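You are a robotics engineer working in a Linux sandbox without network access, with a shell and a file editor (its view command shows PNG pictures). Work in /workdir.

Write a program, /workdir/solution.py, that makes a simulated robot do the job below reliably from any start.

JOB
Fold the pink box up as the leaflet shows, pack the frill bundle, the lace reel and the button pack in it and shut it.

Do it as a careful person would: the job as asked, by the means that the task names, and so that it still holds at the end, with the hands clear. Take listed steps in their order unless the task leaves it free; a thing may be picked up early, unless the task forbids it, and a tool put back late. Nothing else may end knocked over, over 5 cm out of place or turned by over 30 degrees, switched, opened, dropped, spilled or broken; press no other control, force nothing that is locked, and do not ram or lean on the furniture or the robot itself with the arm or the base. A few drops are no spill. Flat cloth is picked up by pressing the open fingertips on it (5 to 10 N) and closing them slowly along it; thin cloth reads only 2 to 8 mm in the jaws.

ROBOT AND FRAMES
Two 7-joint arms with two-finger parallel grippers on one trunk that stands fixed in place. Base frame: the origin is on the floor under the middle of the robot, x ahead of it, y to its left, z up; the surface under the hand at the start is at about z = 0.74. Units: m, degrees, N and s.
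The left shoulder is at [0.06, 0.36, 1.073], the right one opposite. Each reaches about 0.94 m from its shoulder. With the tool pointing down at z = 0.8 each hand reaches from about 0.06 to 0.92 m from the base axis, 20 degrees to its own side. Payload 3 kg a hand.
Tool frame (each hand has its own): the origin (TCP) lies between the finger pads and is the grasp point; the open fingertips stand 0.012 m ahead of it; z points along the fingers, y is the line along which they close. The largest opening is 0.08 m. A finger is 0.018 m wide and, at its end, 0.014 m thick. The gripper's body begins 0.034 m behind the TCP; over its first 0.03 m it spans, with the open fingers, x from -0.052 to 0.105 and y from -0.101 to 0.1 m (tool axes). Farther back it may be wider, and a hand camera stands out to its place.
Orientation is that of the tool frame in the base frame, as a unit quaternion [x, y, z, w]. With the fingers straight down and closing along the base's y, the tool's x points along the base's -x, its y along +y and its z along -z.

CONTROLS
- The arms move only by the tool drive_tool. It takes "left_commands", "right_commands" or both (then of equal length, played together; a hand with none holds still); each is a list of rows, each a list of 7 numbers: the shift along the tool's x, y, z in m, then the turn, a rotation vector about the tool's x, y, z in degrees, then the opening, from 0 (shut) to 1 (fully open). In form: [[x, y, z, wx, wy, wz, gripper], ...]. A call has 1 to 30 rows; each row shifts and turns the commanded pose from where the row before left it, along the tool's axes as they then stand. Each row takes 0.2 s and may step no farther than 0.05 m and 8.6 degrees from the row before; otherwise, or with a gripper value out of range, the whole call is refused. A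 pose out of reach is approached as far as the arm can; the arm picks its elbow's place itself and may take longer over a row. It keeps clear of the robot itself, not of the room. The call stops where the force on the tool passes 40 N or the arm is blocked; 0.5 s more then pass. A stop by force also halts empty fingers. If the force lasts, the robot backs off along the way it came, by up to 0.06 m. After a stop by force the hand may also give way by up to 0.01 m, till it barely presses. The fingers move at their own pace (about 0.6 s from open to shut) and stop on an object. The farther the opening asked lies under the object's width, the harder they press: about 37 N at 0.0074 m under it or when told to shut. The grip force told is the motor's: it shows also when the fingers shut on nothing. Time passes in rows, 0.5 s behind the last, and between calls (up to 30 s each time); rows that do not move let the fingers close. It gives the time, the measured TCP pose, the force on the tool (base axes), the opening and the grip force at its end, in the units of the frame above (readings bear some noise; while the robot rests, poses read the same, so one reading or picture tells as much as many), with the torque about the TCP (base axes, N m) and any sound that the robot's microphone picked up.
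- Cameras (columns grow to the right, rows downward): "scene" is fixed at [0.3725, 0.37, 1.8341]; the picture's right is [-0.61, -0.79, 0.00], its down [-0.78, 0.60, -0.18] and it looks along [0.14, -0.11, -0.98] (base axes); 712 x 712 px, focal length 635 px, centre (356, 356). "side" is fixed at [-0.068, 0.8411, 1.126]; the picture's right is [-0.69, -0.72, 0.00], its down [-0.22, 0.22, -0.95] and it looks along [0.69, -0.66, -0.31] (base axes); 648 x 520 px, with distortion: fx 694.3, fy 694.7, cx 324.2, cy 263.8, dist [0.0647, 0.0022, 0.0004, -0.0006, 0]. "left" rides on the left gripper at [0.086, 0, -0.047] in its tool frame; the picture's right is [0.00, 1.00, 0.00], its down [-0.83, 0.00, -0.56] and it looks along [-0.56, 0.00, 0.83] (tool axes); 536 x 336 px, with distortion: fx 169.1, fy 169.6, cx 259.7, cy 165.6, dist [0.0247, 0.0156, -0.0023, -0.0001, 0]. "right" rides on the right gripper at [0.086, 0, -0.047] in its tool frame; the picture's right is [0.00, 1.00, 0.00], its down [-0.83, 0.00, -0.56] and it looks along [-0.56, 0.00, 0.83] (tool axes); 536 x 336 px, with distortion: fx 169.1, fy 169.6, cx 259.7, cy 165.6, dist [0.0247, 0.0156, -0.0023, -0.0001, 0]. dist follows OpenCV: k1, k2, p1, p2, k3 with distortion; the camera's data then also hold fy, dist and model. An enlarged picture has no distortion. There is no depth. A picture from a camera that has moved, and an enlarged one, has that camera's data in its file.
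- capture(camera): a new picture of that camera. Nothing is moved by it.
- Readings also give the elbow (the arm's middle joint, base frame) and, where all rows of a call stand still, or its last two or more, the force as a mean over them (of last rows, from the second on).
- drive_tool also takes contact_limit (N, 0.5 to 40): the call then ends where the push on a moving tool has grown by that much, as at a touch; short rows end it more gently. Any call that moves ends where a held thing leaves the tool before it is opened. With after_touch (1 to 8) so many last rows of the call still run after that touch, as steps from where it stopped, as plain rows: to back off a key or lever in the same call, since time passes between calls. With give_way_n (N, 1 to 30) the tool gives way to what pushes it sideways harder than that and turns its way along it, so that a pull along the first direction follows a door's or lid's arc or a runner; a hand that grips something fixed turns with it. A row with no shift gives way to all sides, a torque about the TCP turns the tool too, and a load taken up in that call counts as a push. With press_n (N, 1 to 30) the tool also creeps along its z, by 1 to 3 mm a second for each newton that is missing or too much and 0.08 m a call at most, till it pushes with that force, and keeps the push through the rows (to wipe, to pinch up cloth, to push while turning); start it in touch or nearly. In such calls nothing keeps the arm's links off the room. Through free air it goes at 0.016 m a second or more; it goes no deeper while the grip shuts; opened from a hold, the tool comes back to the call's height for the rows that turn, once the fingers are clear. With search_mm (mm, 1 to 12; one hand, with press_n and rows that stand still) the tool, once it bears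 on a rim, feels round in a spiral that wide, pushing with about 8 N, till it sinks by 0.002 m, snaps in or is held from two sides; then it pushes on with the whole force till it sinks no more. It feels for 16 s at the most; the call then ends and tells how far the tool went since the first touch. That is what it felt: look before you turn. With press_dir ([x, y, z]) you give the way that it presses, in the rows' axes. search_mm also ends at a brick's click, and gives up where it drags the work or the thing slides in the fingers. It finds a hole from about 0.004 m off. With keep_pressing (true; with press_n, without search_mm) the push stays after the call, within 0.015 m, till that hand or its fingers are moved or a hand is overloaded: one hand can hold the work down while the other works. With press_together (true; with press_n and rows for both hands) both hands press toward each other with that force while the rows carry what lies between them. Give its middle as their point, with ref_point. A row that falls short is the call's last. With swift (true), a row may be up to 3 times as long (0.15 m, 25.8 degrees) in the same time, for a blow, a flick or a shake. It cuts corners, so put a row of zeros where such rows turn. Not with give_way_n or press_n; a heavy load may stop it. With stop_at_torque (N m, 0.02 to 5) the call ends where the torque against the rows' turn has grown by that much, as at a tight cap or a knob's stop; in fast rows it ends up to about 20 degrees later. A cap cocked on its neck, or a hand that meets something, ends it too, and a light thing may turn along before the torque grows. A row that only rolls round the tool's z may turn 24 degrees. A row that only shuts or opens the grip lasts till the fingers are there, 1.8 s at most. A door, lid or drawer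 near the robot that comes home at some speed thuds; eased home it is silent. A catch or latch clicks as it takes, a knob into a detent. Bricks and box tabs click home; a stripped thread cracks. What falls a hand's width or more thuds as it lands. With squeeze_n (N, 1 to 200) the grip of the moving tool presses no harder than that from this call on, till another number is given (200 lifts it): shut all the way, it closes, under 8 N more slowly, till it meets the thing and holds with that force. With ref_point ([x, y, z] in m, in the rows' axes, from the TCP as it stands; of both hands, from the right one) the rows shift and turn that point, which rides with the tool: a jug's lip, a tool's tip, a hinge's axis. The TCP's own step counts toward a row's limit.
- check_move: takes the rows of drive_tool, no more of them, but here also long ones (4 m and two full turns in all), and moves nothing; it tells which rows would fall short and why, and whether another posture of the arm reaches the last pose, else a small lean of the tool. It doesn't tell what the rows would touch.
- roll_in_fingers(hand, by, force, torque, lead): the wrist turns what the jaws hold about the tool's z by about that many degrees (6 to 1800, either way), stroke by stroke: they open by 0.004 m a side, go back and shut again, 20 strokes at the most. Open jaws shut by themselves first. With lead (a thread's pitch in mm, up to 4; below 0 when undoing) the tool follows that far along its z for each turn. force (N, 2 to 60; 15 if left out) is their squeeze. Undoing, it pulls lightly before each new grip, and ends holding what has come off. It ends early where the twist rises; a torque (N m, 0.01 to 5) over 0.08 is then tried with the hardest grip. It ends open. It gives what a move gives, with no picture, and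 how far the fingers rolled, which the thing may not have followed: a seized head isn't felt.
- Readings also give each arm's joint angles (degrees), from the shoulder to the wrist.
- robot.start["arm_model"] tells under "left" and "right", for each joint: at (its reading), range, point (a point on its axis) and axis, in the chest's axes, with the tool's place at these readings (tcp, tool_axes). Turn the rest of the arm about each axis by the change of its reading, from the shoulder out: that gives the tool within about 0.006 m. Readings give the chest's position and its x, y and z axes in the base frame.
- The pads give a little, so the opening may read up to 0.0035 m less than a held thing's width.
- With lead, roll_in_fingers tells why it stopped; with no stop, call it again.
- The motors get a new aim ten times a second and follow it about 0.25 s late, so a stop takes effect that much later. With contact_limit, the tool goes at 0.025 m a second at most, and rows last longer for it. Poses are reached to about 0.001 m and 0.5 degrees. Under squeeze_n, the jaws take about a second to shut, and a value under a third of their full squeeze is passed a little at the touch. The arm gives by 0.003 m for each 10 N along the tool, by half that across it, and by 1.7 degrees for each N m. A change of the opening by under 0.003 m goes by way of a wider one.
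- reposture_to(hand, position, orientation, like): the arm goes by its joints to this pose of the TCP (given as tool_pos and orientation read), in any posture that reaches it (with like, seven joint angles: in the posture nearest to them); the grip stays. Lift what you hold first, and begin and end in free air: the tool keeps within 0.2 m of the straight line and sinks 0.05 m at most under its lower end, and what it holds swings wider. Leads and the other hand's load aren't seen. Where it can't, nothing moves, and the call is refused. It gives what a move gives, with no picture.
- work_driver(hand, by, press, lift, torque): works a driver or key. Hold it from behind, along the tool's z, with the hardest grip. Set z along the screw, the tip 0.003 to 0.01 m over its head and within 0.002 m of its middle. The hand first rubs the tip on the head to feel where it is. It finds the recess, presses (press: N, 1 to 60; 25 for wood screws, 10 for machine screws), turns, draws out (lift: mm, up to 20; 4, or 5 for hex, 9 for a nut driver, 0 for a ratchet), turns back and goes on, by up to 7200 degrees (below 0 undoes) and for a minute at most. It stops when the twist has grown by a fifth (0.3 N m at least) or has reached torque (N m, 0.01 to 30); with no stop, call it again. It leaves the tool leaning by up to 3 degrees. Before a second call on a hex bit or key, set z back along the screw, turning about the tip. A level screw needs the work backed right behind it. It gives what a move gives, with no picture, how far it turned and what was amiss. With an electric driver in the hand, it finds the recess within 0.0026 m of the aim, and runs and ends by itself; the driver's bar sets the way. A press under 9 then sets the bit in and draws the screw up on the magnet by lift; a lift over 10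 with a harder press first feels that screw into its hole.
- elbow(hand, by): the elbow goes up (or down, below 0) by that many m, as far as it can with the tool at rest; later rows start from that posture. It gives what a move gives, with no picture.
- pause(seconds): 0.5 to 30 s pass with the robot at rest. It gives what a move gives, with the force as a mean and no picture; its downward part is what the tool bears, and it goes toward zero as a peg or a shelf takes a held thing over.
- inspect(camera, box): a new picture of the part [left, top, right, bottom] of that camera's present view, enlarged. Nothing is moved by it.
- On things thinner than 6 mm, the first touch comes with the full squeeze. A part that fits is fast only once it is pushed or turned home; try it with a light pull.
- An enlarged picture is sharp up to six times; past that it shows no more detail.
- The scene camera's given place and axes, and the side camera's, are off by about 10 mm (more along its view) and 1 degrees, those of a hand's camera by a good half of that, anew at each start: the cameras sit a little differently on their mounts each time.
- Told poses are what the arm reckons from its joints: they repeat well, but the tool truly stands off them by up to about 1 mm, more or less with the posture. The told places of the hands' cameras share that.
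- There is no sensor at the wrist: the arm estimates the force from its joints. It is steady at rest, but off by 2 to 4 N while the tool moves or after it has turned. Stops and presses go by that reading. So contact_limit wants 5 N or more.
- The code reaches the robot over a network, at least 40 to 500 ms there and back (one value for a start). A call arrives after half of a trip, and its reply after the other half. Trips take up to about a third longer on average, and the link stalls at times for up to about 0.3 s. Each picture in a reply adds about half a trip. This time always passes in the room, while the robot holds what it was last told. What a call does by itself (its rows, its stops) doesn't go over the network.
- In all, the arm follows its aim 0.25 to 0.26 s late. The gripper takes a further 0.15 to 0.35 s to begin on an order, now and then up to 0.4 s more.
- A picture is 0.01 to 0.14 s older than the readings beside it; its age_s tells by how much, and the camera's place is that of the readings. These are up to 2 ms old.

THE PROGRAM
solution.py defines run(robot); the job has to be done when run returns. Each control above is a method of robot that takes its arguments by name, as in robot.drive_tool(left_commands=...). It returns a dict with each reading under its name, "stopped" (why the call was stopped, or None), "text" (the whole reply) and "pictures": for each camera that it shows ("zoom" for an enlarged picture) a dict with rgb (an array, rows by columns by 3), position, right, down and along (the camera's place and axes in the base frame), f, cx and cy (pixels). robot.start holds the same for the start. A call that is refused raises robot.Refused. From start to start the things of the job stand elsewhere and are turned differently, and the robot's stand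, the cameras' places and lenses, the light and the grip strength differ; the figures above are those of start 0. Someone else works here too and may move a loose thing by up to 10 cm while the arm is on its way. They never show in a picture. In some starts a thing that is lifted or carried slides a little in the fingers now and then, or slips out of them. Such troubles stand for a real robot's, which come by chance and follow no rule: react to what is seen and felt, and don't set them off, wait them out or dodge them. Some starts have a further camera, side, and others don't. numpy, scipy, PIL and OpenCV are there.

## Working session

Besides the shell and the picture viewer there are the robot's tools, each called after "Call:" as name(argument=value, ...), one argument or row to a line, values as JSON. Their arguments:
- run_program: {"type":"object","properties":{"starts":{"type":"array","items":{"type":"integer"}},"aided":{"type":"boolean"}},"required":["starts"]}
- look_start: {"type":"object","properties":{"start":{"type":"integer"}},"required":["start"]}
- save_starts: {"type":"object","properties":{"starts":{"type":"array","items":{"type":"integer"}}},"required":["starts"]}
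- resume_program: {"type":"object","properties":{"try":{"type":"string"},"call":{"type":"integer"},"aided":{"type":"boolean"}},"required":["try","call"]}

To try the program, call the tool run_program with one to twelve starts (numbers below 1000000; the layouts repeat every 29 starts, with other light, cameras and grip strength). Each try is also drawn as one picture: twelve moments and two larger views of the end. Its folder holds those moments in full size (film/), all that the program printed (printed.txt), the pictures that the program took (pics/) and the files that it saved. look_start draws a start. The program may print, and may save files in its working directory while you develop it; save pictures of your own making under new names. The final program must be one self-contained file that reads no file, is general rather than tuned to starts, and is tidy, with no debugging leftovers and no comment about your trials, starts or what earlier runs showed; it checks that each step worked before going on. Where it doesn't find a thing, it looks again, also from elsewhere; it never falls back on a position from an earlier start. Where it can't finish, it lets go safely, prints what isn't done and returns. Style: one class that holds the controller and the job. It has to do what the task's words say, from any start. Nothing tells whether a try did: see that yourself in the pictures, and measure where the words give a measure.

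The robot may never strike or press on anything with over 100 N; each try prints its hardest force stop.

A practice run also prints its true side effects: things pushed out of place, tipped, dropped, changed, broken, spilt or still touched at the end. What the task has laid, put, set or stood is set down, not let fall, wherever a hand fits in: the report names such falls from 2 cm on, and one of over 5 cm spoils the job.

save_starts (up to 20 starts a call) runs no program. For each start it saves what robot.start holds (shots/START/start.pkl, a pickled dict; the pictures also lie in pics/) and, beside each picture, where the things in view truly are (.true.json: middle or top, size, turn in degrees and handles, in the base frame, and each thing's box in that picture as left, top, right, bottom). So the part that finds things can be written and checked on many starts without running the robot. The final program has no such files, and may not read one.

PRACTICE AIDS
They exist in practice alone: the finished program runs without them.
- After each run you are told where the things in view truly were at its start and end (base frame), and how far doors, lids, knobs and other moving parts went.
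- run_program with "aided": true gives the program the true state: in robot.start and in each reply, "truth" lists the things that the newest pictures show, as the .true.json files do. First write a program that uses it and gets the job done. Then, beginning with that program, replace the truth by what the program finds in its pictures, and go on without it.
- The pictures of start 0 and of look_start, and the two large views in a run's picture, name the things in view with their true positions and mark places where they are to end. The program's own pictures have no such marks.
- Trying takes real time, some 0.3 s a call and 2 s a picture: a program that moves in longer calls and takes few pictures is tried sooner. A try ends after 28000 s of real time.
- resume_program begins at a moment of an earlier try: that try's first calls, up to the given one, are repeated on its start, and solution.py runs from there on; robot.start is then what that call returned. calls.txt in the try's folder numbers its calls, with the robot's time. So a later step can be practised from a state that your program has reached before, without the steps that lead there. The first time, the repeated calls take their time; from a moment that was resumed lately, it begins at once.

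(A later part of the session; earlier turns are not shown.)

```bash
cd /workdir/f; cat e_items.py f_fold.py
```

```text
    # ---------------------------------------------------------------- carrying the items

    @staticmethod
    def hover(place, camera, height, gap=None):
        """Fingertips down over a place on the table, the hand camera toward the given heading."""
        return tool_pose(vec(place[0], place[1], TABLE + height), -EZ, vec(*heading(camera), 0), gap)

    def arm_for(self, name):
        return FRONT if self.items[name][1] * self.side_of(FRONT) > 0 else LID

    def easy_heading(self, arm, camera):
        """Of a heading for the hand camera and its opposite, the one that suits the arm's wrist."""
        easy = 170 if self.hand[arm] == 'left' else 220
        return easy + wrap(camera - easy, 180)

    def others(self, name):
        return np.any([self.item_cells(other) for other in ITEMS if other != name], axis=0)

    def grasp_heading(self, name):
        """Where the hand camera is to point so that the jaws close across the item with room for the fingers."""
        place, (length, width) = self.items[name], ITEMS[name]
        if length != width:
            return self.easy_heading(self.arm_for(name), place[2])
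        room = np.minimum(self.clearance(self.others(name)), self.clearance(~self.bare & self.table) + 5)
        fingers = oblong(2 * HALF_PAD, 110)
        return max((self.easy_heading(self.arm_for(name), camera) for camera in (180, 210, 150, 240, 120, 270)),
                   key=lambda camera: room[self.footprint(fingers, (*place[:2], camera))].min(initial=15))

    def close_in(self, name):
        """Brings the open fingers just over an item, looking again on the way down, and follows it if it moves."""
        height = 130
        for _ in range(12):
            arm, place, camera = self.arm_for(name), self.items[name], self.grasp_heading(name)
            rise = self.lifted(arm, height)
            self.move(arm, *rise, self.hover(place, camera, height, 80), still=3, step=40)
            found = self.find_item(name, [self.take(self.hand[arm])], self.spots_around(place, height, 7))
            if found is None and height == 130:
                self.seek(name)
                continue
            steady = found is not None and np.linalg.norm(found[:2] - place[:2]) < (20 if height == 130 else 8)
            if found is not None:
                self.items[name] = found
            if steady and height < 130:
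                return arm
            height = 50 if steady else 130
        raise RuntimeError(f'the {name} does not lie where it is seen')

    def pick(self, name):
        """Takes an item in the nearer hand and lifts it a little; returns the arm."""
        arm, width = self.close_in(name), ITEMS[name][1]
        place, camera = self.items[name], self.grasp_heading(name)
        self.move(arm, self.hover(place, camera, 30, min(80, width + 26)), still=1)
        self.move(arm, self.hover(place, camera, GRASP_HEIGHT), contact_limit=8)
        if self.tip(arm)[2] > GRASP_HEIGHT + 5:
            raise RuntimeError(f'a finger came down on the {name}')
        self.grip(arm, width - 14, width + 5, squeeze_n=25)
        self.move(arm, self.hover(place, camera, 42), step=15)
        self.check_hold(arm, name)
        return arm

    def check_hold(self, arm, name):
        if self.gap(arm) < ITEMS[name][1] - 16:
            raise RuntimeError(f'the {name} slipped from the fingers')

    def set_down(self, arm, name, place, camera, floor=0):
        """Lowers the held item till it rests on a floor that high, and lets go of it."""
        self.check_hold(arm, name)
        self.move(arm, self.hover(place, camera, floor + GRASP_HEIGHT - 1), contact_limit=8)
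        rested = self.tip(arm)[2] < floor + GRASP_HEIGHT + 11
        self.items[name] = vec(place[0], place[1], camera)
        if rested:
            self.move(arm, self.shifted(arm, gap=self.gap(arm) + 9), still=3, squeeze_n=200)
        self.move(arm, self.hover(place, camera, 90), step=15)
        return rested

    def free_spot(self, name, zone):
        """The x, y and yaw, outside the zone and on the item's side, that is near and has the most room."""
        side, (length, width) = np.sign(self.items[name][1]), ITEMS[name]
        others = self.others(name)
        reach = np.linalg.norm(MAP[..., :2] - (SHOULDER[0], side * SHOULDER[1]), axis=2)
        best = np.inf, None
        for yaw, order in ((0, 1), (90, -1)):
            def lack(blocked, wanted, fingers=0):
                size = np.round(vec(length, width + 2 * fingers)[::order] / CELL).astype(int)
                return np.maximum(wanted - ndimage.minimum_filter(self.clearance(blocked), size), 0)

            cost = (np.linalg.norm(MAP[..., :2] - self.items[name][:2], axis=2) + 20 * lack(zone, 20) + 300 * lack(zone, 5)
                    + 8 * lack(others, 50) + 1000 * lack(others, 5, 25) + 1000 * lack(~self.bare, 10, 25)
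                    + 3 * lack(~self.bare, 60) + 4 * np.maximum(np.abs(reach - 500) - 130, 0)
                    + 1e5 * (MAP[..., 1] * side < 0))
            if cost.min() < best[0]:
                best = cost.min(), vec(*MAP.reshape(-1, 3)[cost.argmin(), :2], yaw)
        return best[1]

    def set_aside(self, name, zone):
        spot = self.free_spot(name, zone)
        arm = self.pick(name)
        camera = self.easy_heading(arm, spot[2])
        self.move(arm, self.hover(spot, camera, 42), step=25, swing=6)
        if not self.set_down(arm, name, spot, camera):
            raise RuntimeError(f'the {name} met something as it was set aside')

    # ---------------------------------------------------------------- bringing the blank within reach

    def plan_places(self):
        """Where the box is to lie for each part of the work: clear of the table's edge and of what stands behind."""
        behind = ~self.bare & self.table & (np.abs(MAP[..., 1]) < 280) & (MAP[..., 0] > self.edge + 250)
        limit = MAP[behind.sum(axis=1) * CELL > 80, 0, 0].min(initial=900)
        bench = max(min(480, limit - 180), self.edge + 120, 420)
        side, yaw = self.side_of(FRONT), self.place[2] - wrap(self.place[2], 180)
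        self.places = {'walls': vec(bench, 40 * side, yaw), 'lid': vec(bench, (180 - 0.8 * max(bench - 480, 0)) * side, yaw)}

    def clear_way(self):
        """Sets aside the items that lie where the blank will be slid or folded."""
        goal = self.places['walls']
        zone = self.footprint(vec(*WORK_AREA) * (1, self.side_of(FRONT)), (goal[0], 0, 0))
        for part in np.linspace(0, 1, 9):
            zone |= self.footprint(BLANK_AREA, self.place + part * (goal - self.place))
        for _ in range(8):
            in_the_way = [name for name in ITEMS if (self.item_cells(name) & zone).any()]
            if not in_the_way:
                return
            self.set_aside(in_the_way[0], zone)
            self.seek_items(self.overview())
        raise RuntimeError('the items are still in the way')

    def slide_blank(self):
        """Clamps the flat blank between the hands and slides it square in front of the robot."""
        self.look()
        goal, ends = self.places['walls'], {FRONT: 196.7, LID: 331.9}

        def at(arm, height, clear=12):
            out, up = vec(ends[arm] + clear, height) + HALF_PAD * heading(12)
            return self.pose((0, arm * out, up), vec(0, arm * sin(12), -cos(12)), arm * EY, 80)

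        self.move_pair(lambda arm: [at(arm, 90), at(arm, 25)])
        heights = self.feel_table(at)
        self.move_pair(lambda arm: [at(arm, heights[arm], clear) for clear in (9, 6, 4, 3, 2, 1, 0, -1)], still=1)
        self.carry(ARMS, goal, 1.5)
        self.move_pair(lambda arm: [at(arm, heights[arm], 8)], step=4)
        self.look()
        if np.linalg.norm(self.place[:2] - goal[:2]) > 25 or abs(wrap(self.place[2] - goal[2])) > 6:
            raise RuntimeError('the blank did not follow the hands')

    # ---------------------------------------------------------------- side walls and their ears

    def outside(self, kind, arm, corner, lean=0):
        """FRONT at the far and LID at the near one of a pair of panels, the fingers' leading corner (out, up) from its crease."""
        crease, _, y = PAIRS[kind]
        out, up = corner + HALF_PAD * heading(-lean)
        return self.pose((arm * (crease + out), y, up), vec(-arm * sin(lean), 0, -cos(lean)), gap=44)

    def bending(self, kind, arm, angle, clear=0, rise=0):
        lean = np.interp(angle, (60, 135), (0, 25))
        return self.outside(kind, arm, leading_corner(angle, lean, PAIRS[kind][1], 14) + (clear, HALF_CARD + rise), lean)

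    def stand_by(self, kind):
        """Takes the hands past each other, on their way to or from a pair of panels."""
        y = PAIRS[kind][2]
        self.move_both([self.pose((-170, y - 90, 170))], [self.pose((180, y + 110, 195))])

    def check_pair(self, kind, expected, least):
        panels = [(kind, side) for side in SIDES]
        self.stand_by(kind)
        self.expect(dict.fromkeys(panels, expected))
        self.look(*panels)
        if min(map(self.angle, panels)) < least:
            raise RuntimeError(f'a {kind} did not stay up')

    def bend_pair(self, kind):
        """In turn, one hand stops the box at its panel's foot while the other bends its own so far that it springs back upright."""
        foot = PAIRS[kind][1] - 41
        for arm in ARMS:
            self.move(-arm, *(self.outside(kind, -arm, corner, 10) for corner in ((11, foot), (3, foot))), step=8)
            self.show('stop')
            self.move(arm, *(self.bending(kind, arm, angle) for angle in np.linspace(80, 154, 14)), step=8)
            self.show('154')
            self.wait(6)
            self.move(arm, *(self.bending(kind, arm, angle) for angle in np.linspace(144, 72, 8)), step=12)
            self.move(-arm, self.bending(kind, -arm, 62), step=8)
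        self.move_pair(lambda arm: [self.bending(kind, arm, 62, 0, 90)], step=20)
        self.check_pair(kind, 88, 76)
        self.show('end')

    def start_sides(self):
        """Pushes on the edges of both side walls at once, so that they rise from the table."""
        def at(arm, angle, radius, rise=0):
            return self.outside('side', arm, radius * heading(angle) + (0, rise), min(angle / 6 - 8, 0))

        self.stand_by('side')
        self.move_pair(lambda arm: [at(arm, 0, 61, 80), at(arm, 0, 61, 15)])
        heights = self.feel_table(lambda arm, height: at(arm, 0, 61, height))
        self.move_pair(lambda arm: [at(arm, 0, 47, heights[arm])], step=1.5)
        self.move_pair(lambda arm: [at(arm, angle, 47, heights[arm]) for angle in range(8, 73, 8)])
        self.show('72')
        self.wait(4)
        self.move_pair(lambda arm: [at(arm, *stop) for stop in ((58, 50), (45, 55), (32, 62), (32, 75, 80))], step=20)
        self.check_pair('side', 40, 22)

    def fold_sides(self):
        first = {arm: self.angle(('side', arm)) for arm in ARMS}
        self.stand_by('side')
        self.move_pair(lambda arm: [self.bending('side', arm, first[arm], 9, rise) for rise in (90, 40)])
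        self.move_pair(lambda arm: [self.bending('side', arm, first[arm], 9)], step=15)
        self.move_pair(lambda arm: [self.bending('side', arm, angle) for angle in np.linspace(first[arm], 80, 8)], step=6)
        self.bend_pair('side')

    def on_side(self, arm, side, angle, radius, y=0, lean=0, gap=None):
        """The jaws astride a side wall that stands at angle, their tips radius from its crease."""
        up = vec(side * cos(angle), 0, sin(angle))
        return self.pose(vec(side * 101.5, y, HALF_CARD) + radius * up, -up * cos(lean) - arm * EY * sin(lean), arm * EY, gap)

    def grip_side(self, arm, side, y, lean):
        angle = min(90, self.angle(('side', side)))
        self.move(arm, self.on_side(arm, side, 90, 110, y, lean, 44), self.on_side(arm, side, angle, 70, y, lean))
        self.move(arm, self.on_side(arm, side, angle, 36, y, lean), self.on_side(arm, side, 90, 36, y, lean), step=15)
        self.grip(arm, 1, 6)

    def fold_ear(self, side, arm):
        """One hand holds the side wall while the other sweeps the ear at its own end inward."""
        ear = 'ear', side, arm

        def at(angle, rise=0):
            along, behind = vec(-side * sin(angle), arm * cos(angle)), vec(side * cos(angle), arm * sin(angle))
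            finger = HALF_CARD + FINGER * abs(behind[0]) + HALF_PAD * abs(behind[1])
            place = vec(side * 101.5, arm * 78.3) + 40 * along + finger * behind
            return self.pose((*place, 35 + rise), -EZ - arm * EY * sin(10), arm * EY, 0)

        self.move(arm, self.pose((side * 100, arm * 160, 130), camera=arm * EY, gap=0))
        self.grip_side(-arm, side, -arm * 55, 22)
        self.move(arm, at(-18, 70), at(-18), step=30)
        self.move(arm, *map(at, np.linspace(0, 145, 11)), step=12)
        self.wait(4)
        self.move(arm, *map(at, np.linspace(130, 65, 5)), at(65, 70), step=20)
        self.let_go(-arm)
        self.expect({ear: 83})
        self.look(ear)
        if self.angle(ear) < 55:
            raise RuntimeError('an ear did not stay folded')

    # ---------------------------------------------------------------- the front wall

    def on_front(self, gap, height, lean=0, opening=None):
        """The jaws astride the front wall, the outer finger against it."""
        y, z = vec(-83, height) + gap / 2 * heading(lean)
        return self.pose((-20, y, z), vec(0, sin(lean), -cos(lean)), gap=gap if opening is None else opening)

    def roll_front(self):
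        """Raises the front wall and rolls the inner wall over the ears till its tabs click into the base."""
        def pushing(corner, lean):
            y, z = corner - (FINGER + 18) * heading(lean)
            return self.pose((-20, y, z), vec(0, sin(lean), -cos(lean)), gap=36)

        def raising(angle, clear=0, rise=0):
            lean = np.interp(angle, (0, 60, 100), (30, 25, 15))
            out, up = leading_corner(angle, lean, 109.7, 15)
            return pushing(vec(-81.5 - out - clear, HALF_CARD + up + rise), lean)

        def rolling(angle, radius):
            out, up = 6.8 * heading(45 + angle / 2) + radius * heading(angle) + HALF_CARD * underside(angle)
            return pushing(vec(-81.5 - out, 53 + HALF_CARD + up), np.interp(angle, (100, 170), (15, 0)))

        def tilted(pose, part=1):
            return self.pitched(pose, -14 * part, (0, 81.5, 0))

        self.grip_side(LID, NEAR, 45, 12)
        hold, parts = self.on_side(LID, NEAR, 90, 36, 45, 12), np.linspace(0, 1, 9)[1:]
        self.move(LID, tilted(hold), swing=3)
        self.move(FRONT, tilted(raising(0, 20, 80)), tilted(raising(0, 20)), step=30)
        self.move(FRONT, tilted(raising(0)), step=8)
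        self.move_both([tilted(raising(42 * part), 1 - part) for part in parts], [tilted(hold, 1 - part) for part in parts])
        self.move(FRONT, *map(raising, np.linspace(42, 96, 10)))
        self.move(FRONT, *map(rolling, np.linspace(105, 175, 8), np.linspace(35, 27, 8)), step=8)
        self.move(FRONT, self.pose((-20, -72, 57)), self.pose((-20, -72, 46)),
                  self.pose((-20, -66, 40)), self.pose((-20, -66, 25)), step=4)
        self.clicks = 0
        self.move(FRONT, self.on_front(32, 22), self.on_front(28, 18), self.on_front(24, 14), still=3)
        self.move(FRONT, self.on_front(14, 14, opening=0), still=4)
        for _ in range(3):
            if self.clicks < 2:
                self.move(FRONT, self.on_front(12, 14, 10, 0), swing=4)
                self.move(FRONT, self.on_front(10, 14, -8, 0), self.on_front(10, 14, 0, 0), swing=4)
        self.move(FRONT, self.on_front(10, 14, 0, 0))
        self.expect({'front wall': 90, 'wall top': 90, 'inner wall': 90, ('side', FAR): 89, ('side', NEAR): 89})
        if self.clicks < 2 or not 7 < self.gap(FRONT) < 11:
            raise RuntimeError("the inner wall's tabs did not click home")
        self.let_go(LID)
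        self.move(LID, self.pose((0, 260, 200), camera=EY))
        self.carry([FRONT], self.places['lid'], 2)
        self.let_go(FRONT)
        self.look()
```

```bash
cd /workdir/f; cat g_lid.py g_z.py dev.py m1.py; echo ------; cat old_fold.txt
```

```text
    # ---------------------------------------------------------------- back wall, flap and wings

    def fold_back_and_flap(self):
        """Tips the box to pinch the lid's flap, raises the back wall by it, and then bends the flap over."""
        def at(back, lid, angle, gap=None, away=14):
            y, z = on_lid(back, lid, 153) + away * heading(angle)
            return self.pose((30, y, z), -vec(0, *heading(angle)), gap=gap)

        def tipped(pose, part=1):
            return self.pitched(pose, 10 * part, (0, -83, 0))

        self.grip_side(FRONT, FAR, -45, 25)
        hold, parts = self.on_side(FRONT, FAR, 90, 36, -45, 25), np.linspace(0, 1, 6)[1:]
        self.move(FRONT, tipped(hold), swing=3)
        self.move(LID, tipped(at(18, 0, 45, 72, 90)), tipped(at(-4.5, 0, 35, 72, 60)))
        self.move(LID, tipped(at(-4.5, 0, 35)), step=15)
        self.grip(LID, 1, 6)
        self.move_both([tipped(hold, 1 - part) for part in parts],
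                       [tipped(at(25 * part - 4.5, 5 * part, 35 + 20 * part), 1 - part) for part in parts])
        self.move(LID, *(at(back, min(back / 4, 10), 42 + 0.7 * back) for back in np.linspace(25, 88, 14)))
        self.wait(3)
        self.move(LID, *(at(back, back / 10, 100) for back in np.linspace(80, 0, 13)))
        self.move(LID, at(0, 0, 104), at(0, 0, 108))
        self.wait(6)
        self.move(LID, *(at(back, 0, angle) for back, angle in zip(np.linspace(0, 12, 6), np.linspace(100, 76, 6))))
        self.move(LID, self.shifted(LID, gap=30), still=3)
        self.move(LID, at(12, 0, 76, away=110))
        self.let_go(FRONT)
        self.expect({'back wall': 11, 'lid': 3, 'flap': 60})
        self.look('back wall', 'lid', 'flap')
        if self.angle('flap') < 35:
            raise RuntimeError('the flap did not stay folded')

    def fold_wings(self):
        """Squeezes the wings by their edges till they rise, and bends them upright."""
        def at(arm, angle, radius, rise=0):
            return self.outside('wing', arm, radius * heading(angle) + (0, rise + low * (1 - angle / 48)), angle / 6 - 8)

        low = max(on_lid(self.angle('back wall'), self.angle('lid'), 75)[1] - 13, 2)
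        self.stand_by('wing')
        self.move_pair(lambda arm: [at(arm, 0, 54, 90), at(arm, 0, 54, 20)])
        self.move_pair(lambda arm: [at(arm, 0, 54)], step=10)
        self.move_pair(lambda arm: [at(arm, 0, 39)], step=1.5)
        self.move_pair(lambda arm: [at(arm, angle, 39) for angle in range(8, 49, 8)]
                       + [self.bending('wing', arm, angle) for angle in (62, 68, 74, 80)])
        self.bend_pair('wing')

    # ---------------------------------------------------------------- the job

    def attempt(self, step, *arguments):
        """Runs a step, and again from a fresh look if it fails."""
        for tries_left in (3, 2, 1, 0):
            try:
                return step(*arguments)
            except RuntimeError as trouble:
                if not tries_left:
                    raise
                print(f'{trouble}; trying again.')
                self.withdraw()
                self.look(*CREASES)

    def prepare(self):
        self.map_table(self.survey())
        self.plan_places()

    def steps(self):
        return [(self.prepare,), (self.clear_way,), (self.slide_blank,), (self.start_sides,), (self.fold_sides,),
                *((self.fold_ear, side, arm) for side in SIDES for arm in (LID, FRONT)),
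                (self.roll_front,), (self.fold_back_and_flap,), (self.fold_wings,)]

import pickle, base64, traceback
np.set_printoptions(precision=1, suppress=True, linewidth=200)
SHORT={'front wall':'fw','wall top':'wt','inner wall':'iw','back wall':'bw','lid':'lid','flap':'fl'}
def short(n): return SHORT.get(n) or n[0][0]+'FN'[n[1]>0]+('fb'[n[2]>0] if len(n)>2 else '')
class Proxy:
    def __init__(s,r): s.r=r; s.start=r.start; s.n=0; s.T={}; s.fresh=set(); s.Refused=r.Refused; s.upd(r.start)
    def upd(s,o):
        t=o.get('truth'); s.fresh=set()
        for x in (t['things'] if isinstance(t,dict) else t or []): s.T[x['name']]=x; s.fresh.add(x['name'])
    def __getattr__(s,k):
        f=getattr(s.r,k)
        def g(**kw):
            s.n+=1; o=f(**kw); s.upd(o); s.last=o; return o
        return g
class Dev(BoxPacker):
    verbose=False; guided=False; tag=''
    def __init__(s,robot,state=None):
        p=Proxy(robot)
        if 'left_tool_pos' not in p.start: p.start=p.pause(seconds=0.5)
        super().__init__(p); s.log=[]; s.snaps={}; s.notes=[]
        if state: s.__dict__.update(pickle.loads(base64.b64decode(state)))
    def snap(s,k):
        s.snaps[k]=(s.robot.n,pickle.dumps({a:v for a,v in s.__dict__.items() if a not in('robot','reading','log','snaps','notes','verbose','guided','tag','shown','cams')}))
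    def take(s,camera):
        v=super().take(camera); p=dict(s.robot.last['pictures'][camera]); p.pop('rgb')
        s.log.append(dict(tag=s.tag,cam=camera,pic=p,truth=s.robot.last.get('truth'),box=s.box.copy(),items=dict(s.items),hand=dict(s.hand),white=dict(s.white),mounts={k:m.copy() for k,m in s.mounts.items()},
            reading={k:x for k,x in s.reading.items() if k not in('pictures','truth','arm_model')}))
        return v
    def tname(s,n):
        if isinstance(n,str): return 'pink box '+{'flap':'lid flap'}.get(n,n)
        lr='right' if n[1]*s.side_of(FRONT)>0 else 'left'
        return 'pink box '+lr+{'side':' side','wing':' lid wing'}.get(n[0],' '+('back' if n[-1]>0 else 'front')+' ear')
    def true(s):
        T=s.robot.T
        if 'pink box' not in T: return None
        b=T['pink box']; a=b['yaw']
        for m,n in (('pink box back wall','pink box front wall'),('pink box right side','pink box left side')):
            if m in s.robot.fresh and n in s.robot.fresh:
                v=np.array(T[m]['pivot'])-T[n]['pivot']; a=np.degrees(np.arctan2(v[1],v[0]))-(0 if 'side' in m else 90); break
        return vec(b['centre'][0]*1000,b['centre'][1]*1000,s.box[2]+wrap(a-s.box[2]),*[T.get(s.tname(n),{}).get('now',np.nan) for n in CREASES])
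    def angles(s):
        t=s.true()
        if t is None: return ''
        d=s.axes.T@(vec(*t[:2],TABLE)-s.origin)
        old=getattr(s,'shown',np.zeros(len(CREASES))); new=np.where(np.abs(t[3:]-old)>2,t[3:],old); s.shown=new
        return ' '.join(f'{short(n)}={a:.0f}' for n,a,b in zip(CREASES,new,old) if a!=b)+f" |{d[0]:.0f},{d[1]:.0f} y{wrap(t[2]-s.place[2]):.0f} t{s.robot.T['pink box']['tilt']:.0f}"
    def find_box(s,views,loose):
        s.log[-1]['loose']=list(loose); ok=super().find_box(views,loose); t=s.true()
        if t is None: print(f'  look {s.share:.2f}',s.box[:3],' '.join(f'{short(n)}={s.angle(n):.0f}' for n in loose)); return ok
        e=s.box-t; bad=np.abs(e[:2]).max()>2.5 or abs(e[2])>1.2 or not ok
        off=' '.join(f'{short(n)}={a:.0f}/{b:.0f}' for n,a,b in zip(CREASES,s.box[3:],t[3:]) if n in loose and len(loose)<5 or abs(a-b)>(20 if n[0]=='ear' else 8))
        if s.verbose or bad or s.share<0.93 or np.abs(e[:2]).max()>1.5 or any(abs(x)>6 for n,x in zip(CREASES,e[3:]) if n in loose): print(f"  look {s.share:.2f} e{e[:3]} {off}",'BAD'*int(bad))
        if s.guided and (bad or np.nanmax(np.abs(e[3:]))>10): s.box=np.where(np.isnan(t),s.box,t); s.set_frame(t[:3]); return True
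        return ok
    def find_item(s,name,views,spots):
        f=super().find_item(name,views,spots); T=s.robot.T.get(name); s.log[-1].setdefault('sought',[]).append(name)
        if f is None: print(f'  {name[:5]} none {s.score:.2f}')
        elif T:
            e=np.r_[f[:2]-np.multiply(T['centre'][:2],1000),wrap(f[2]-T['yaw'],180)*(name!='lace reel')]
            if s.verbose or np.abs(e[:2]).max()>2.5 or abs(e[2])>4: print(f"  {name[:5]} z{views[0]['position'][2]-TABLE:.0f} {s.score:.2f} e{e}")
        return f
    def raise_elbows(s):
        n=s.robot.n; e=[s.reading[h+'_elbow'] for h in HANDS]; super().raise_elbows()
        if s.robot.n>n and s.verbose: print('  elbow',np.multiply(e,1000).ravel(),np.multiply([s.reading[h+'_elbow'] for h in HANDS],1000).ravel(),s.strayed('left'),s.strayed('right'))
    def show(s,tag):
        f=lambda v:','.join('%.0f'%x for x in v).replace('-0,','0,')
        print(f'  {tag}:',*[f"{'FL'[a>0]}({f(s.tip(a))}) F({f(s.force(a))}) g{s.gap(a):.1f}" for a in ARMS],s.angles())
    def move_both(s,front,lid,**kw):
        try: super().move_both(front,lid,**kw)
        except RuntimeError: s.show(f'STOP {s.robot.n}'); print('   ',[l[:150] for l in s.reading['text'].split('\n') if 'short' in l][:1]); raise
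        ex=[l[:90] for l in s.reading['text'].split('\n') if 'heard' in l and 'click' not in l]
        if ex: print('  ',s.robot.n,ex)
        if s.verbose: s.show(s.robot.n)
    def zoom(s,cam='side',p=(0,0,40),half=200):
        s.cams=getattr(s,'cams',{})
        if cam not in s.cams:
            c=dict(s.robot.capture(camera=cam)['pictures'][cam]); c['size']=c.pop('rgb').shape[:2]; s.cams[cam]=c; s.log.append(None)
        c=s.cams[cam]; q=(s.origin+s.axes@vec(*p))/1000-c['position']; z=q@c['along']
        u=q@c['right']/z*c['f']+c['cx']; v=q@c['down']/z*c['f']+c['cy']; d=half/1000/z*c['f']; H,W=c['size']; e=d*H/W
        s.robot.inspect(camera=cam,box=[int(max(0,u-d)),int(max(0,v-e)),int(min(W,u+d)),int(min(H,v+e))]); s.log.append(None)
    def play(s,first=0,last=99,tries=True):
        try:
            for k,(f,*a) in list(enumerate(s.steps()))[first:last]:
                s.snap(k); s.tag=f.__name__; print(k,f.__name__[:6],end='; ')
                s.attempt(f,*a) if tries and k>1 else f(*a)
            s.snap(k+1)
        except RuntimeError as e: print('FAILED',e)
        except Exception: traceback.print_exc()
        s.done()
    def done(s):
        s.snaps['end']=s.robot.n
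        print('t',s.reading['t'],'calls',s.robot.n,'bench',[p[0] for p in getattr(s,'places',{}).values()],s.angles()); pickle.dump(s.log,open('log.pkl','wb')); pickle.dump(s.snaps,open('snaps.pkl','wb'))
def run(robot):
    d=Dev(robot,STATE); d.guided=True; d.play(FIRST,tries=False)
------

    # ---------------------------------------------------------------- bringing the blank within reach

    def plan_places(self):
        """Where the box is to lie for each part of the work: clear of the table's edge and of what stands behind."""
        behind = ~self.bare & self.table & (np.abs(MAP[..., 1]) < 280) & (MAP[..., 0] > self.edge + 250)
        limit = MAP[behind.sum(axis=1) * CELL > 80, 0, 0].min(initial=900)
        bench = max(min(480, limit - 180), self.edge + 120, 420)
        side, yaw = self.side_of(FRONT), self.place[2] - wrap(self.place[2], 180)
        self.places = {'walls': vec(bench, 40 * side, yaw), 'lid': vec(bench, (180 - 0.8 * max(bench - 480, 0)) * side, yaw)}

    def clear_way(self):
        """Sets aside the items that lie where the blank will be slid or folded."""
        goal = self.places['walls']
        zone = self.footprint(vec(*WORK_AREA) * (1, self.side_of(FRONT)), (goal[0], 0, 0))
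        for part in np.linspace(0, 1, 9):
            zone |= self.footprint(BLANK_AREA, self.place + part * (goal - self.place))
        for _ in range(8):
            in_the_way = [name for name in ITEMS if (self.item_cells(name) & zone).any()]
            if not in_the_way:
                return
            self.set_aside(in_the_way[0], zone)
            self.seek_items(self.overview())
        raise RuntimeError('the items are still in the way')

    def slide_blank(self):
        """Clamps the flat blank between the hands and slides it square in front of the robot."""
        self.look()
        goal, ends = self.places['walls'], {FRONT: -196.3 - HALF_PAD, LID: 331.5 + HALF_PAD}

        def at(arm, height, clear=12):
            return self.pose((0, ends[arm] + arm * clear, height), camera=arm * EY, gap=80)

        self.move_pair(lambda arm: [at(arm, 90), at(arm, 25)])
        heights = self.feel_table(at)
        self.move_pair(lambda arm: [at(arm, heights[arm], clear) for clear in (9, 6, 4, 3, 2, 1, 0, -1)], still=1)
        self.carry(ARMS, goal, 2)
        self.move_pair(lambda arm: [at(arm, heights[arm], 8)], step=4)
        self.look()
        if np.linalg.norm(self.place[:2] - goal[:2]) > 25 or abs(wrap(self.place[2] - goal[2])) > 6:
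            raise RuntimeError('the blank did not follow the hands')

    # ---------------------------------------------------------------- side walls and their ears

    def start_sides(self):
        """Pushes on the edges of both side walls at once, so that they rise from the table."""
        def at(arm, angle, radius, rise=0):
            return self.pose((arm * (101.5 + HALF_PAD + radius * cos(angle)), arm * 25, heights[arm] + rise + radius * sin(angle)))

        heights = {arm: 0 for arm in ARMS}
        self.move_both([self.pose((-170, -25, 150), gap=80)], [self.pose((190, 110, 200), gap=80)])
        self.move_pair(lambda arm: [at(arm, 0, 60, 60), at(arm, 0, 60, 15)])
        heights = self.feel_table(lambda arm, height: at(arm, 0, 60, height))
        self.move_pair(lambda arm: [at(arm, 0, 46)], step=1.5)
        self.move_pair(lambda arm: [at(arm, angle, 46 - max(0, angle - 64) / 5) for angle in range(8, 81, 8)])
        self.wait(4)
        self.move_pair(lambda arm: [at(arm, *stop) for stop in ((65, 48), (50, 54), (35, 62), (35, 75, 80))], step=20)
        self.move_both([self.pose((-170, -90, 170))], [self.pose((170, 190, 190))])
        walls = [('side', side) for side in SIDES]
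        self.expect(dict.fromkeys(walls, 44))
        self.look(*walls)
        if min(map(self.angle, walls)) < 28:
            raise RuntimeError('the side walls did not rise')

    def on_side(self, arm, side, angle, radius, y=0, lean=0, gap=None):
        """The jaws astride a side wall that stands at angle, their tips radius from its crease."""
        up = vec(side * cos(angle), 0, sin(angle))
        return self.pose(vec(side * 101.5, y, HALF_CARD) + radius * up, -up * cos(lean) - arm * EY * sin(lean), arm * EY, gap)

    def grip_side(self, arm, side, y, lean):
        angle = min(90, self.angle(('side', side)))
        self.move(arm, self.on_side(arm, side, 90, 110, y, lean, 44), self.on_side(arm, side, angle, 70, y, lean))
        self.move(arm, self.on_side(arm, side, angle, 36, y, lean), self.on_side(arm, side, 90, 36, y, lean), step=15)
        self.grip(arm, 1, 6)

    def crease_sides(self):
        """Each hand in turn holds its side wall while the other bends its own so far that it springs back upright."""
        def pushing(arm, angle, clear=0, rise=0):
            out, up = leading_corner(angle, 0, 53, 14)
            return self.pose((arm * (101.5 + out + clear - 25), arm * 55, HALF_CARD + up + rise),
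                             -EZ * cos(14) - arm * EY * sin(14), arm * EY, 50)

        def holding(arm, gap):
            return self.on_side(arm, arm, 90, 37, arm * 55, 20, gap)

        first = {arm: self.angle(('side', arm)) for arm in ARMS}
        self.move_pair(lambda arm: [pushing(arm, first[arm], 10, 90), pushing(arm, first[arm], 10, 40)])
        self.move_pair(lambda arm: [pushing(arm, first[arm], 10)], step=15)
        self.move_pair(lambda arm: [pushing(arm, angle) for angle in np.linspace(first[arm], 100, 10)], step=8)
        for arm in ARMS:
            self.move(-arm, holding(-arm, 50), step=8)
            self.grip(-arm, 1, 6)
            self.move(arm, self.shifted(arm, gap=50), still=3)
            self.move(arm, *(pushing(arm, angle) for angle in np.linspace(100, 158, 10)), step=8)
            self.wait(6)
            self.move(arm, *(pushing(arm, angle) for angle in np.linspace(146, 100, 5)), step=8)
        self.move(FRONT, self.shifted(FRONT, gap=50))
        self.move_pair(lambda arm: [holding(arm, 50), self.on_side(arm, arm, 90, 110, arm * 55, 20)], step=15)
        walls = [('side', side) for side in SIDES]
        self.expect(dict.fromkeys(walls, 89))
        self.look(*walls)
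        if min(map(self.angle, walls)) < 80:
            raise RuntimeError('a side wall did not stay upright')

    def fold_ear(self, side, arm):
        """One hand holds the side wall while the other sweeps the ear at its own end inward."""
        ear = 'ear', side, arm

        def at(angle, rise=0):
            along, behind = vec(-side * sin(angle), arm * cos(angle)), vec(side * cos(angle), arm * sin(angle))
            finger = HALF_CARD + FINGER * abs(behind[0]) + HALF_PAD * abs(behind[1])
            place = vec(side * 101.5, arm * 78.3) + 40 * along + finger * behind
            return self.pose((*place, 35 + rise), -EZ - arm * EY * sin(10), arm * EY, 0)

        self.move(arm, self.pose((side * 100, arm * 160, 130), camera=arm * EY, gap=0))
        self.grip_side(-arm, side, -arm * 55, 22)
        self.move(arm, at(-18, 70), at(-18), step=30)
        self.move(arm, *map(at, np.linspace(0, 145, 11)), step=12)
        self.wait(4)
        self.move(arm, *map(at, np.linspace(130, 65, 5)), at(65, 70), step=20)
        self.let_go(-arm)
        self.expect({ear: 83})
        self.look(ear)
        if self.angle(ear) < 55:
            raise RuntimeError('an ear did not stay folded')

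    # ---------------------------------------------------------------- the front wall

    def on_front(self, gap, height, lean=0, opening=None):
        """The jaws astride the front wall, the outer finger against it."""
        y, z = vec(-83, height) + gap / 2 * heading(lean)
        return self.pose((-20, y, z), vec(0, sin(lean), -cos(lean)), gap=gap if opening is None else opening)

    def roll_front(self):
        """Raises the front wall and rolls the inner wall over the ears till its tabs click into the base."""
        def pushing(corner, lean):
            y, z = corner - (FINGER + 18) * heading(lean)
            return self.pose((-20, y, z), vec(0, sin(lean), -cos(lean)), gap=36)

        def raising(angle, clear=0, rise=0):
            lean = np.interp(angle, (0, 60, 100), (30, 25, 15))
            out, up = leading_corner(angle, lean, 109.7, 15)
            return pushing(vec(-81.5 - out - clear, HALF_CARD + up + rise), lean)

        def rolling(angle, radius):
            out, up = 6.8 * heading(45 + angle / 2) + radius * heading(angle) + HALF_CARD * underside(angle)
            return pushing(vec(-81.5 - out, 53 + HALF_CARD + up), np.interp(angle, (100, 170), (15, 0)))

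        def tilted(pose, part=1):
            return self.pitched(pose, -14 * part, (0, 81.5, 0))

        self.grip_side(LID, NEAR, 45, 12)
        hold, parts = self.on_side(LID, NEAR, 90, 36, 45, 12), np.linspace(0, 1, 9)[1:]
        self.move(LID, tilted(hold), swing=3)
        self.move(FRONT, tilted(raising(0, 20, 80)), tilted(raising(0, 20)), step=30)
        self.move(FRONT, tilted(raising(0)), step=8)
        self.move_both([tilted(raising(42 * part), 1 - part) for part in parts], [tilted(hold, 1 - part) for part in parts])
        self.move(FRONT, *map(raising, np.linspace(42, 96, 10)))
        self.move(FRONT, *map(rolling, np.linspace(105, 175, 8), np.linspace(35, 27, 8)), step=8)
        self.move(FRONT, self.pose((-20, -72, 57)), self.pose((-20, -72, 46)),
                  self.pose((-20, -66, 40)), self.pose((-20, -66, 25)), step=4)
        self.clicks = 0
        self.move(FRONT, self.on_front(32, 22), self.on_front(28, 18), self.on_front(24, 14), still=3)
        self.move(FRONT, self.on_front(14, 14, opening=0), still=4)
        for _ in range(3):
            if self.clicks < 2:
                self.move(FRONT, self.on_front(12, 14, 10, 0), swing=4)
                self.move(FRONT, self.on_front(10, 14, -8, 0), self.on_front(10, 14, 0, 0), swing=4)
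        self.move(FRONT, self.on_front(10, 14, 0, 0))
        self.expect({'front wall': 90, 'wall top': 90, 'inner wall': 90, ('side', FAR): 89, ('side', NEAR): 89})
        if self.clicks < 2 or not 7 < self.gap(FRONT) < 11:
            raise RuntimeError("the inner wall's tabs did not click home")
        self.let_go(LID)
        self.move(LID, self.pose((0, 260, 200), camera=EY))
        self.carry([FRONT], self.places['lid'], 2)
        self.let_go(FRONT)
        self.look()
```

```bash
cd /workdir/w; ls; cat close.py; echo -----; cat close2.py; echo -----; cat close3.py
```

```text
blank.png
close.py
close2.py
close3.py
e1.py
e10.py
e11.py
e12.py
e13.py
e14.py
e15.py
e16.py
e17.py
e2.py
e3.py
e4.py
e5.py
e6.py
e7.py
e8.py
e9.py
flap.py
front.py
geo.py
leaf.png
lib.py
lib2.py
lid.py
m0.png
m1.png
m2.png
mk.sh
mont.py
rect.npy
rect.png
rect.py
top.py
v.png
v.py
U=lambda a:V(cos(a),sin(a)); N=lambda a:V(sin(a),-cos(a))
def fold(b,l): return V(81.5,1.33)+53.2*U(b)+153*U(b+l)
def rear(d,c,lean,G,X=20):
    c=c+(14+G/2)*V(cos(lean),-sin(lean))
    return d.P((X,c[0],c[1]),V(0,-sin(lean),-cos(lean)),EX,G)
def on_flap(d,b,l,G,r=20,out=0,dz=0,f=58):
    a=b+l+f
    return rear(d,fold(b,l)+r*U(a)+1.33*N(a)+V(out,dz),np.interp(b+l,[40,105],[25,10]),G)
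def hold_front(d):
    d.go(F=[wall_grip(d,120,36,X=-40),wall_grip(d,70,X=-40)]); d.go(F=[wall_grip(d,30,X=-40)],step=20); d.go('hold',F=[d.here('F',g=0)])
def raise_back(d,look):
    d.truebox(); hold_front(d)
    d.go(L=[on_flap(d,0,0,0,20,14,120),on_flap(d,0,0,0,20,14)],step=30); d.go(L=[on_flap(d,0,0,0,20,3)],step=5)
    d.go('raise',L=[on_flap(d,b,min(b/2,16),0) for b in np.linspace(3,90,20)]); look(); d.wait(6)
    d.go('back',L=[on_flap(d,b,l,0) for b,l in ((80,10),(70,5),(60,0),(50,0),(40,0))])
def close(d,look):
    G=68
    d.go(L=[on_flap(d,38,0,G)],still=4)
    d.go('upright',L=[on_flap(d,b,l,G,10) for b,l in ((50,0),(60,4),(70,8),(80,12),(90,18))],step=15)
    d.go(F=[d.here('F',g=30)]); d.go(F=[d.here('F',(0,0,35)),d.P((-20,-200,130),DN,EX),tuck(d,-150,120)])
    def on_fold(l):
        K=fold(90,l); return rear(d,V(K[0]-9,K[1]+1.5+max(0,9*np.tan(np.radians(32-l)))),0,G)
    d.go('down',L=[on_fold(l) for l in range(24,61,4)],step=12); look()
    def on_lid(s,al,lean):
        c=V(81.5,54.53)+s*U(180-al)+1.33*N(180-al)
        return rear(d,c+14*V(-cos(lean),sin(lean)),lean,G)
    def straddle(al):
        B=V(83.3,42); p=V(81.5,54.53)+1.33*N(180-al); u=U(180-al); q=p-B
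        s=-q@u+np.sqrt((q@u)**2-q@q+G*G); v=p+s*u-B
        return on_lid(s,al,np.degrees(np.arctan2(v[1],-v[0])))
    lead=lambda s,lean:rear(d,V(81.5,54.53)+s*U(150)+1.33*N(150),lean,G)
    d.go('slide',L=[lead(148,4)]+[lead(s,np.interp(s,[70,140],[29,6])) for s in range(140,69,-10)]+[straddle(30)],step=10,turn=4); look()
    d.go(F=[tuck(d,-105,104)],step=20)
    d.go('tuck',F=[tuck(d,y,z) for y,z in ((-88,102),(-80,94),(-72,87),(-64,82))],step=5); look()
    seq=((27,-64,75),(24,-64,68),(21,-65,66),(18,-67,66),(16,-68,66),(13.5,-69,66))
    d.go('enter',L=[straddle(a) for a,_,_ in seq],F=[tuck(d,y,z) for _,y,z in seq]); look()
    d.go(F=[tuck(d,-80,68),tuck(d,-150,120)],step=15)
    d.go('shut',L=[straddle(a) for a in (10,7,4,1,-1.5)]); d.wait(8,'held')
    d.go('off',L=[d.here('L',(0,5,3)),d.here('L',(0,20,100))],step=10); look()
    d.wait(30,'30s')
def tuck(d,y,z,lean=25): return d.P((0,y-9*cos(lean),z-9*sin(lean)),V(0,sin(lean),-cos(lean)),-EY,60)
-----
XL=-10
def tuck(d,y,z,lean=35,g=70): return d.P((0,y-9*cos(lean),z-9*sin(lean)),V(0,sin(lean),-cos(lean)),-EY,g)
def press_top(d):
    d.go(F=[tuck(d,-100,140),tuck(d,-66,75)],step=30); d.go('top',F=[tuck(d,-66,60)],step=2)
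def rear(d,c,lean,G,X=XL):
    c=c+(14+G/2)*V(cos(lean),-sin(lean))
    return d.P((X,c[0],c[1]),V(0,-sin(lean),-cos(lean)),EX,G)
def raise_back(d,look):
    d.truebox(); press_top(d)
    d.go(L=[on_flap(d,0,0,0,20,70,120),on_flap(d,0,0,0,20,30)],step=30); d.go(L=[on_flap(d,0,0,0,20,3)],step=8)
    d.go('raise',L=[on_flap(d,b,min(b/2,12),0) for b in np.linspace(3,88,20)]); look(); d.wait(6)
    print(d.last['left_joint angles'],d.last['right_joint angles'])
    d.go('back',L=[on_flap(d,b,l,0) for b,l in ((80,10),(70,5),(60,0),(50,0),(40,0))]+[on_flap(d,40,0,0,20,50)])
    d.truebox()
def close(d,look):
    G=68
    def on_back(b,l,s=128,out=0):
        c=V(81.5,1.33)+53.2*U(b)+s*U(b+l)+(1.33+out)*N(b+l)
        return rear(d,c,np.interp(180-b-l,[30,50,90,135],[20,28,40,58]),np.interp(b,[55,80],[0,G]))
    d.go(L=[on_back(42,0,out=40),on_back(42,0,out=10)],step=25)
    d.go('upright',L=[on_back(b,l) for b,l in ((48,0),(54,1),(60,3),(66,5),(72,8),(78,11),(84,15),(88,20),(90,26),(90,32))],step=15); look()
    d.go('stop',F=[tuck(d,-66,66),tuck(d,-83,55),tuck(d,-83,44)],step=6)
    d.go('down',L=[on_back(90,l) for l in range(36,58,3)],step=12); look()
    d.go(F=[tuck(d,-115,50)],L=[on_back(90,60),on_back(90,63)],step=12)
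    def on_lid(s,al,lean):
        c=V(81.5,54.53)+s*U(180-al)+1.33*N(180-al)
        return rear(d,c+14*V(-cos(lean),sin(lean)),lean,G)
    def straddle(al):
        B=V(83.3,42); p=V(81.5,54.53)+1.33*N(180-al); u=U(180-al); q=p-B
        s=-q@u+np.sqrt((q@u)**2-q@q+G*G); v=p+s*u-B
        return on_lid(s,al,np.degrees(np.arctan2(v[1],-v[0])))
    lead=lambda s,lean:rear(d,V(81.5,54.53)+s*U(153)+1.33*N(153),lean,G)
    d.go('slide',L=[lead(s,np.interp(s,[70,128],[26,20])) for s in np.linspace(118,70,6)]+[straddle(27)],step=10,turn=4); look()
    d.go(F=[tuck(d,-115,100),tuck(d,-100,104)],step=20)
    d.go('tuck',F=[tuck(d,y,z) for y,z in ((-88,100),(-80,94),(-72,88),(-64,82))],step=5); look()
    seq=((24,-64,75),(21,-65,71),(18,-66,69),(16,-67,69),(13.5,-68,69))
    d.go('enter',L=[straddle(a) for a,_,_ in seq],F=[tuck(d,y,z) for _,y,z in seq]); look()
    d.go(F=[tuck(d,-80,71),tuck(d,-150,120)],step=15)
    d.go('shut',L=[straddle(a) for a in (10,7,4,1,-1.5)]); d.wait(8,'held')
    d.go('off',L=[d.here('L',(0,5,3)),d.here('L',(0,20,100))],step=10); look()
    d.wait(30,'30s')
-----
def close(d,look):
    G=68
    def jaws(c,lean,g,at):
        c=c+at*V(cos(lean),-sin(lean))
        return d.P((XL,c[0],c[1]),V(0,-sin(lean),-cos(lean)),EX,g)
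    def vee(b,l,out=0):
        a=b+l; g=np.interp(a,[50,100],[72,50])
        return jaws(fold(b,l)-28*U(a)+(1.33+out)*N(a),min(58,150-a),g,-g/2)
    d.go(L=[vee(42,0,50),vee(42,0,10)],step=25)
    d.go('upright',L=[vee(b,l) for b,l in ((48,0),(54,1),(60,3),(66,5),(72,8),(78,11),(84,14),(88,17),(90,22))],step=15); look()
    d.go('free',F=[tuck(d,-66,72),tuck(d,-130,100),tuck(d,-230,130)],step=35)
    d.go('down',L=[vee(90,l) for l in np.linspace(26,68,11)],step=12); look()
    lid=lambda s,al=22,dy=0:V(81.5+dy,54.53)+s*U(180-al)+1.33*N(180-al)
    def straddle(al,dy=8):
        B=V(83.3+dy,42); p=lid(0,al,dy); u=U(180-al); q=p-B
        s=-q@u+np.sqrt((q@u)**2-q@q+G*G); v=p+s*u-B
        return jaws(B,np.degrees(np.arctan2(v[1],-v[0])),G,-G/2)
    d.go('lean',L=[jaws(lid(125),22,50,-25),jaws(lid(111),40,50,-39)],step=10,turn=6)
    d.go('back',L=[jaws(lid(60),40,50,-39)],step=10)
    d.go('swap',L=[jaws(lid(60),22,50,-39),jaws(lid(138),18,50,39)],step=10,turn=4)
    d.go('slide',L=[jaws(lid(74),18,G,G/2+14),straddle(21)],step=10,turn=4); look()
    T=lambda y,z:tuck(d,y+8,z)
    d.go(F=[T(-130,102)],step=20)
    d.go('tuck',F=[T(y,z) for y,z in ((-100,102),(-88,95),(-78,86),(-66,80))],step=5); look()
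    seq=((19,-66,76),(17,-67,72),(15,-67,69),(13,-68,69),(11,-69,69))
    d.go('enter',L=[straddle(a) for a,_,_ in seq],F=[T(y,z) for _,y,z in seq]); look()
    d.go('away',F=[T(-85,72),T(-110,110)],step=15)
    d.go('shut',L=[straddle(a) for a in (8,5,2,0)])
    d.go(F=[T(-45,100),T(-45,75)],step=15); d.go('press',F=[T(-45,63)],step=3); d.wait(8,'held')
    d.go('off',L=[d.here('L',(0,5,3)),d.here('L',(0,20,100))],step=10)
    d.go('off',F=[T(-45,80),T(-100,150)],step=15); look()
    d.wait(30,'30s')
```

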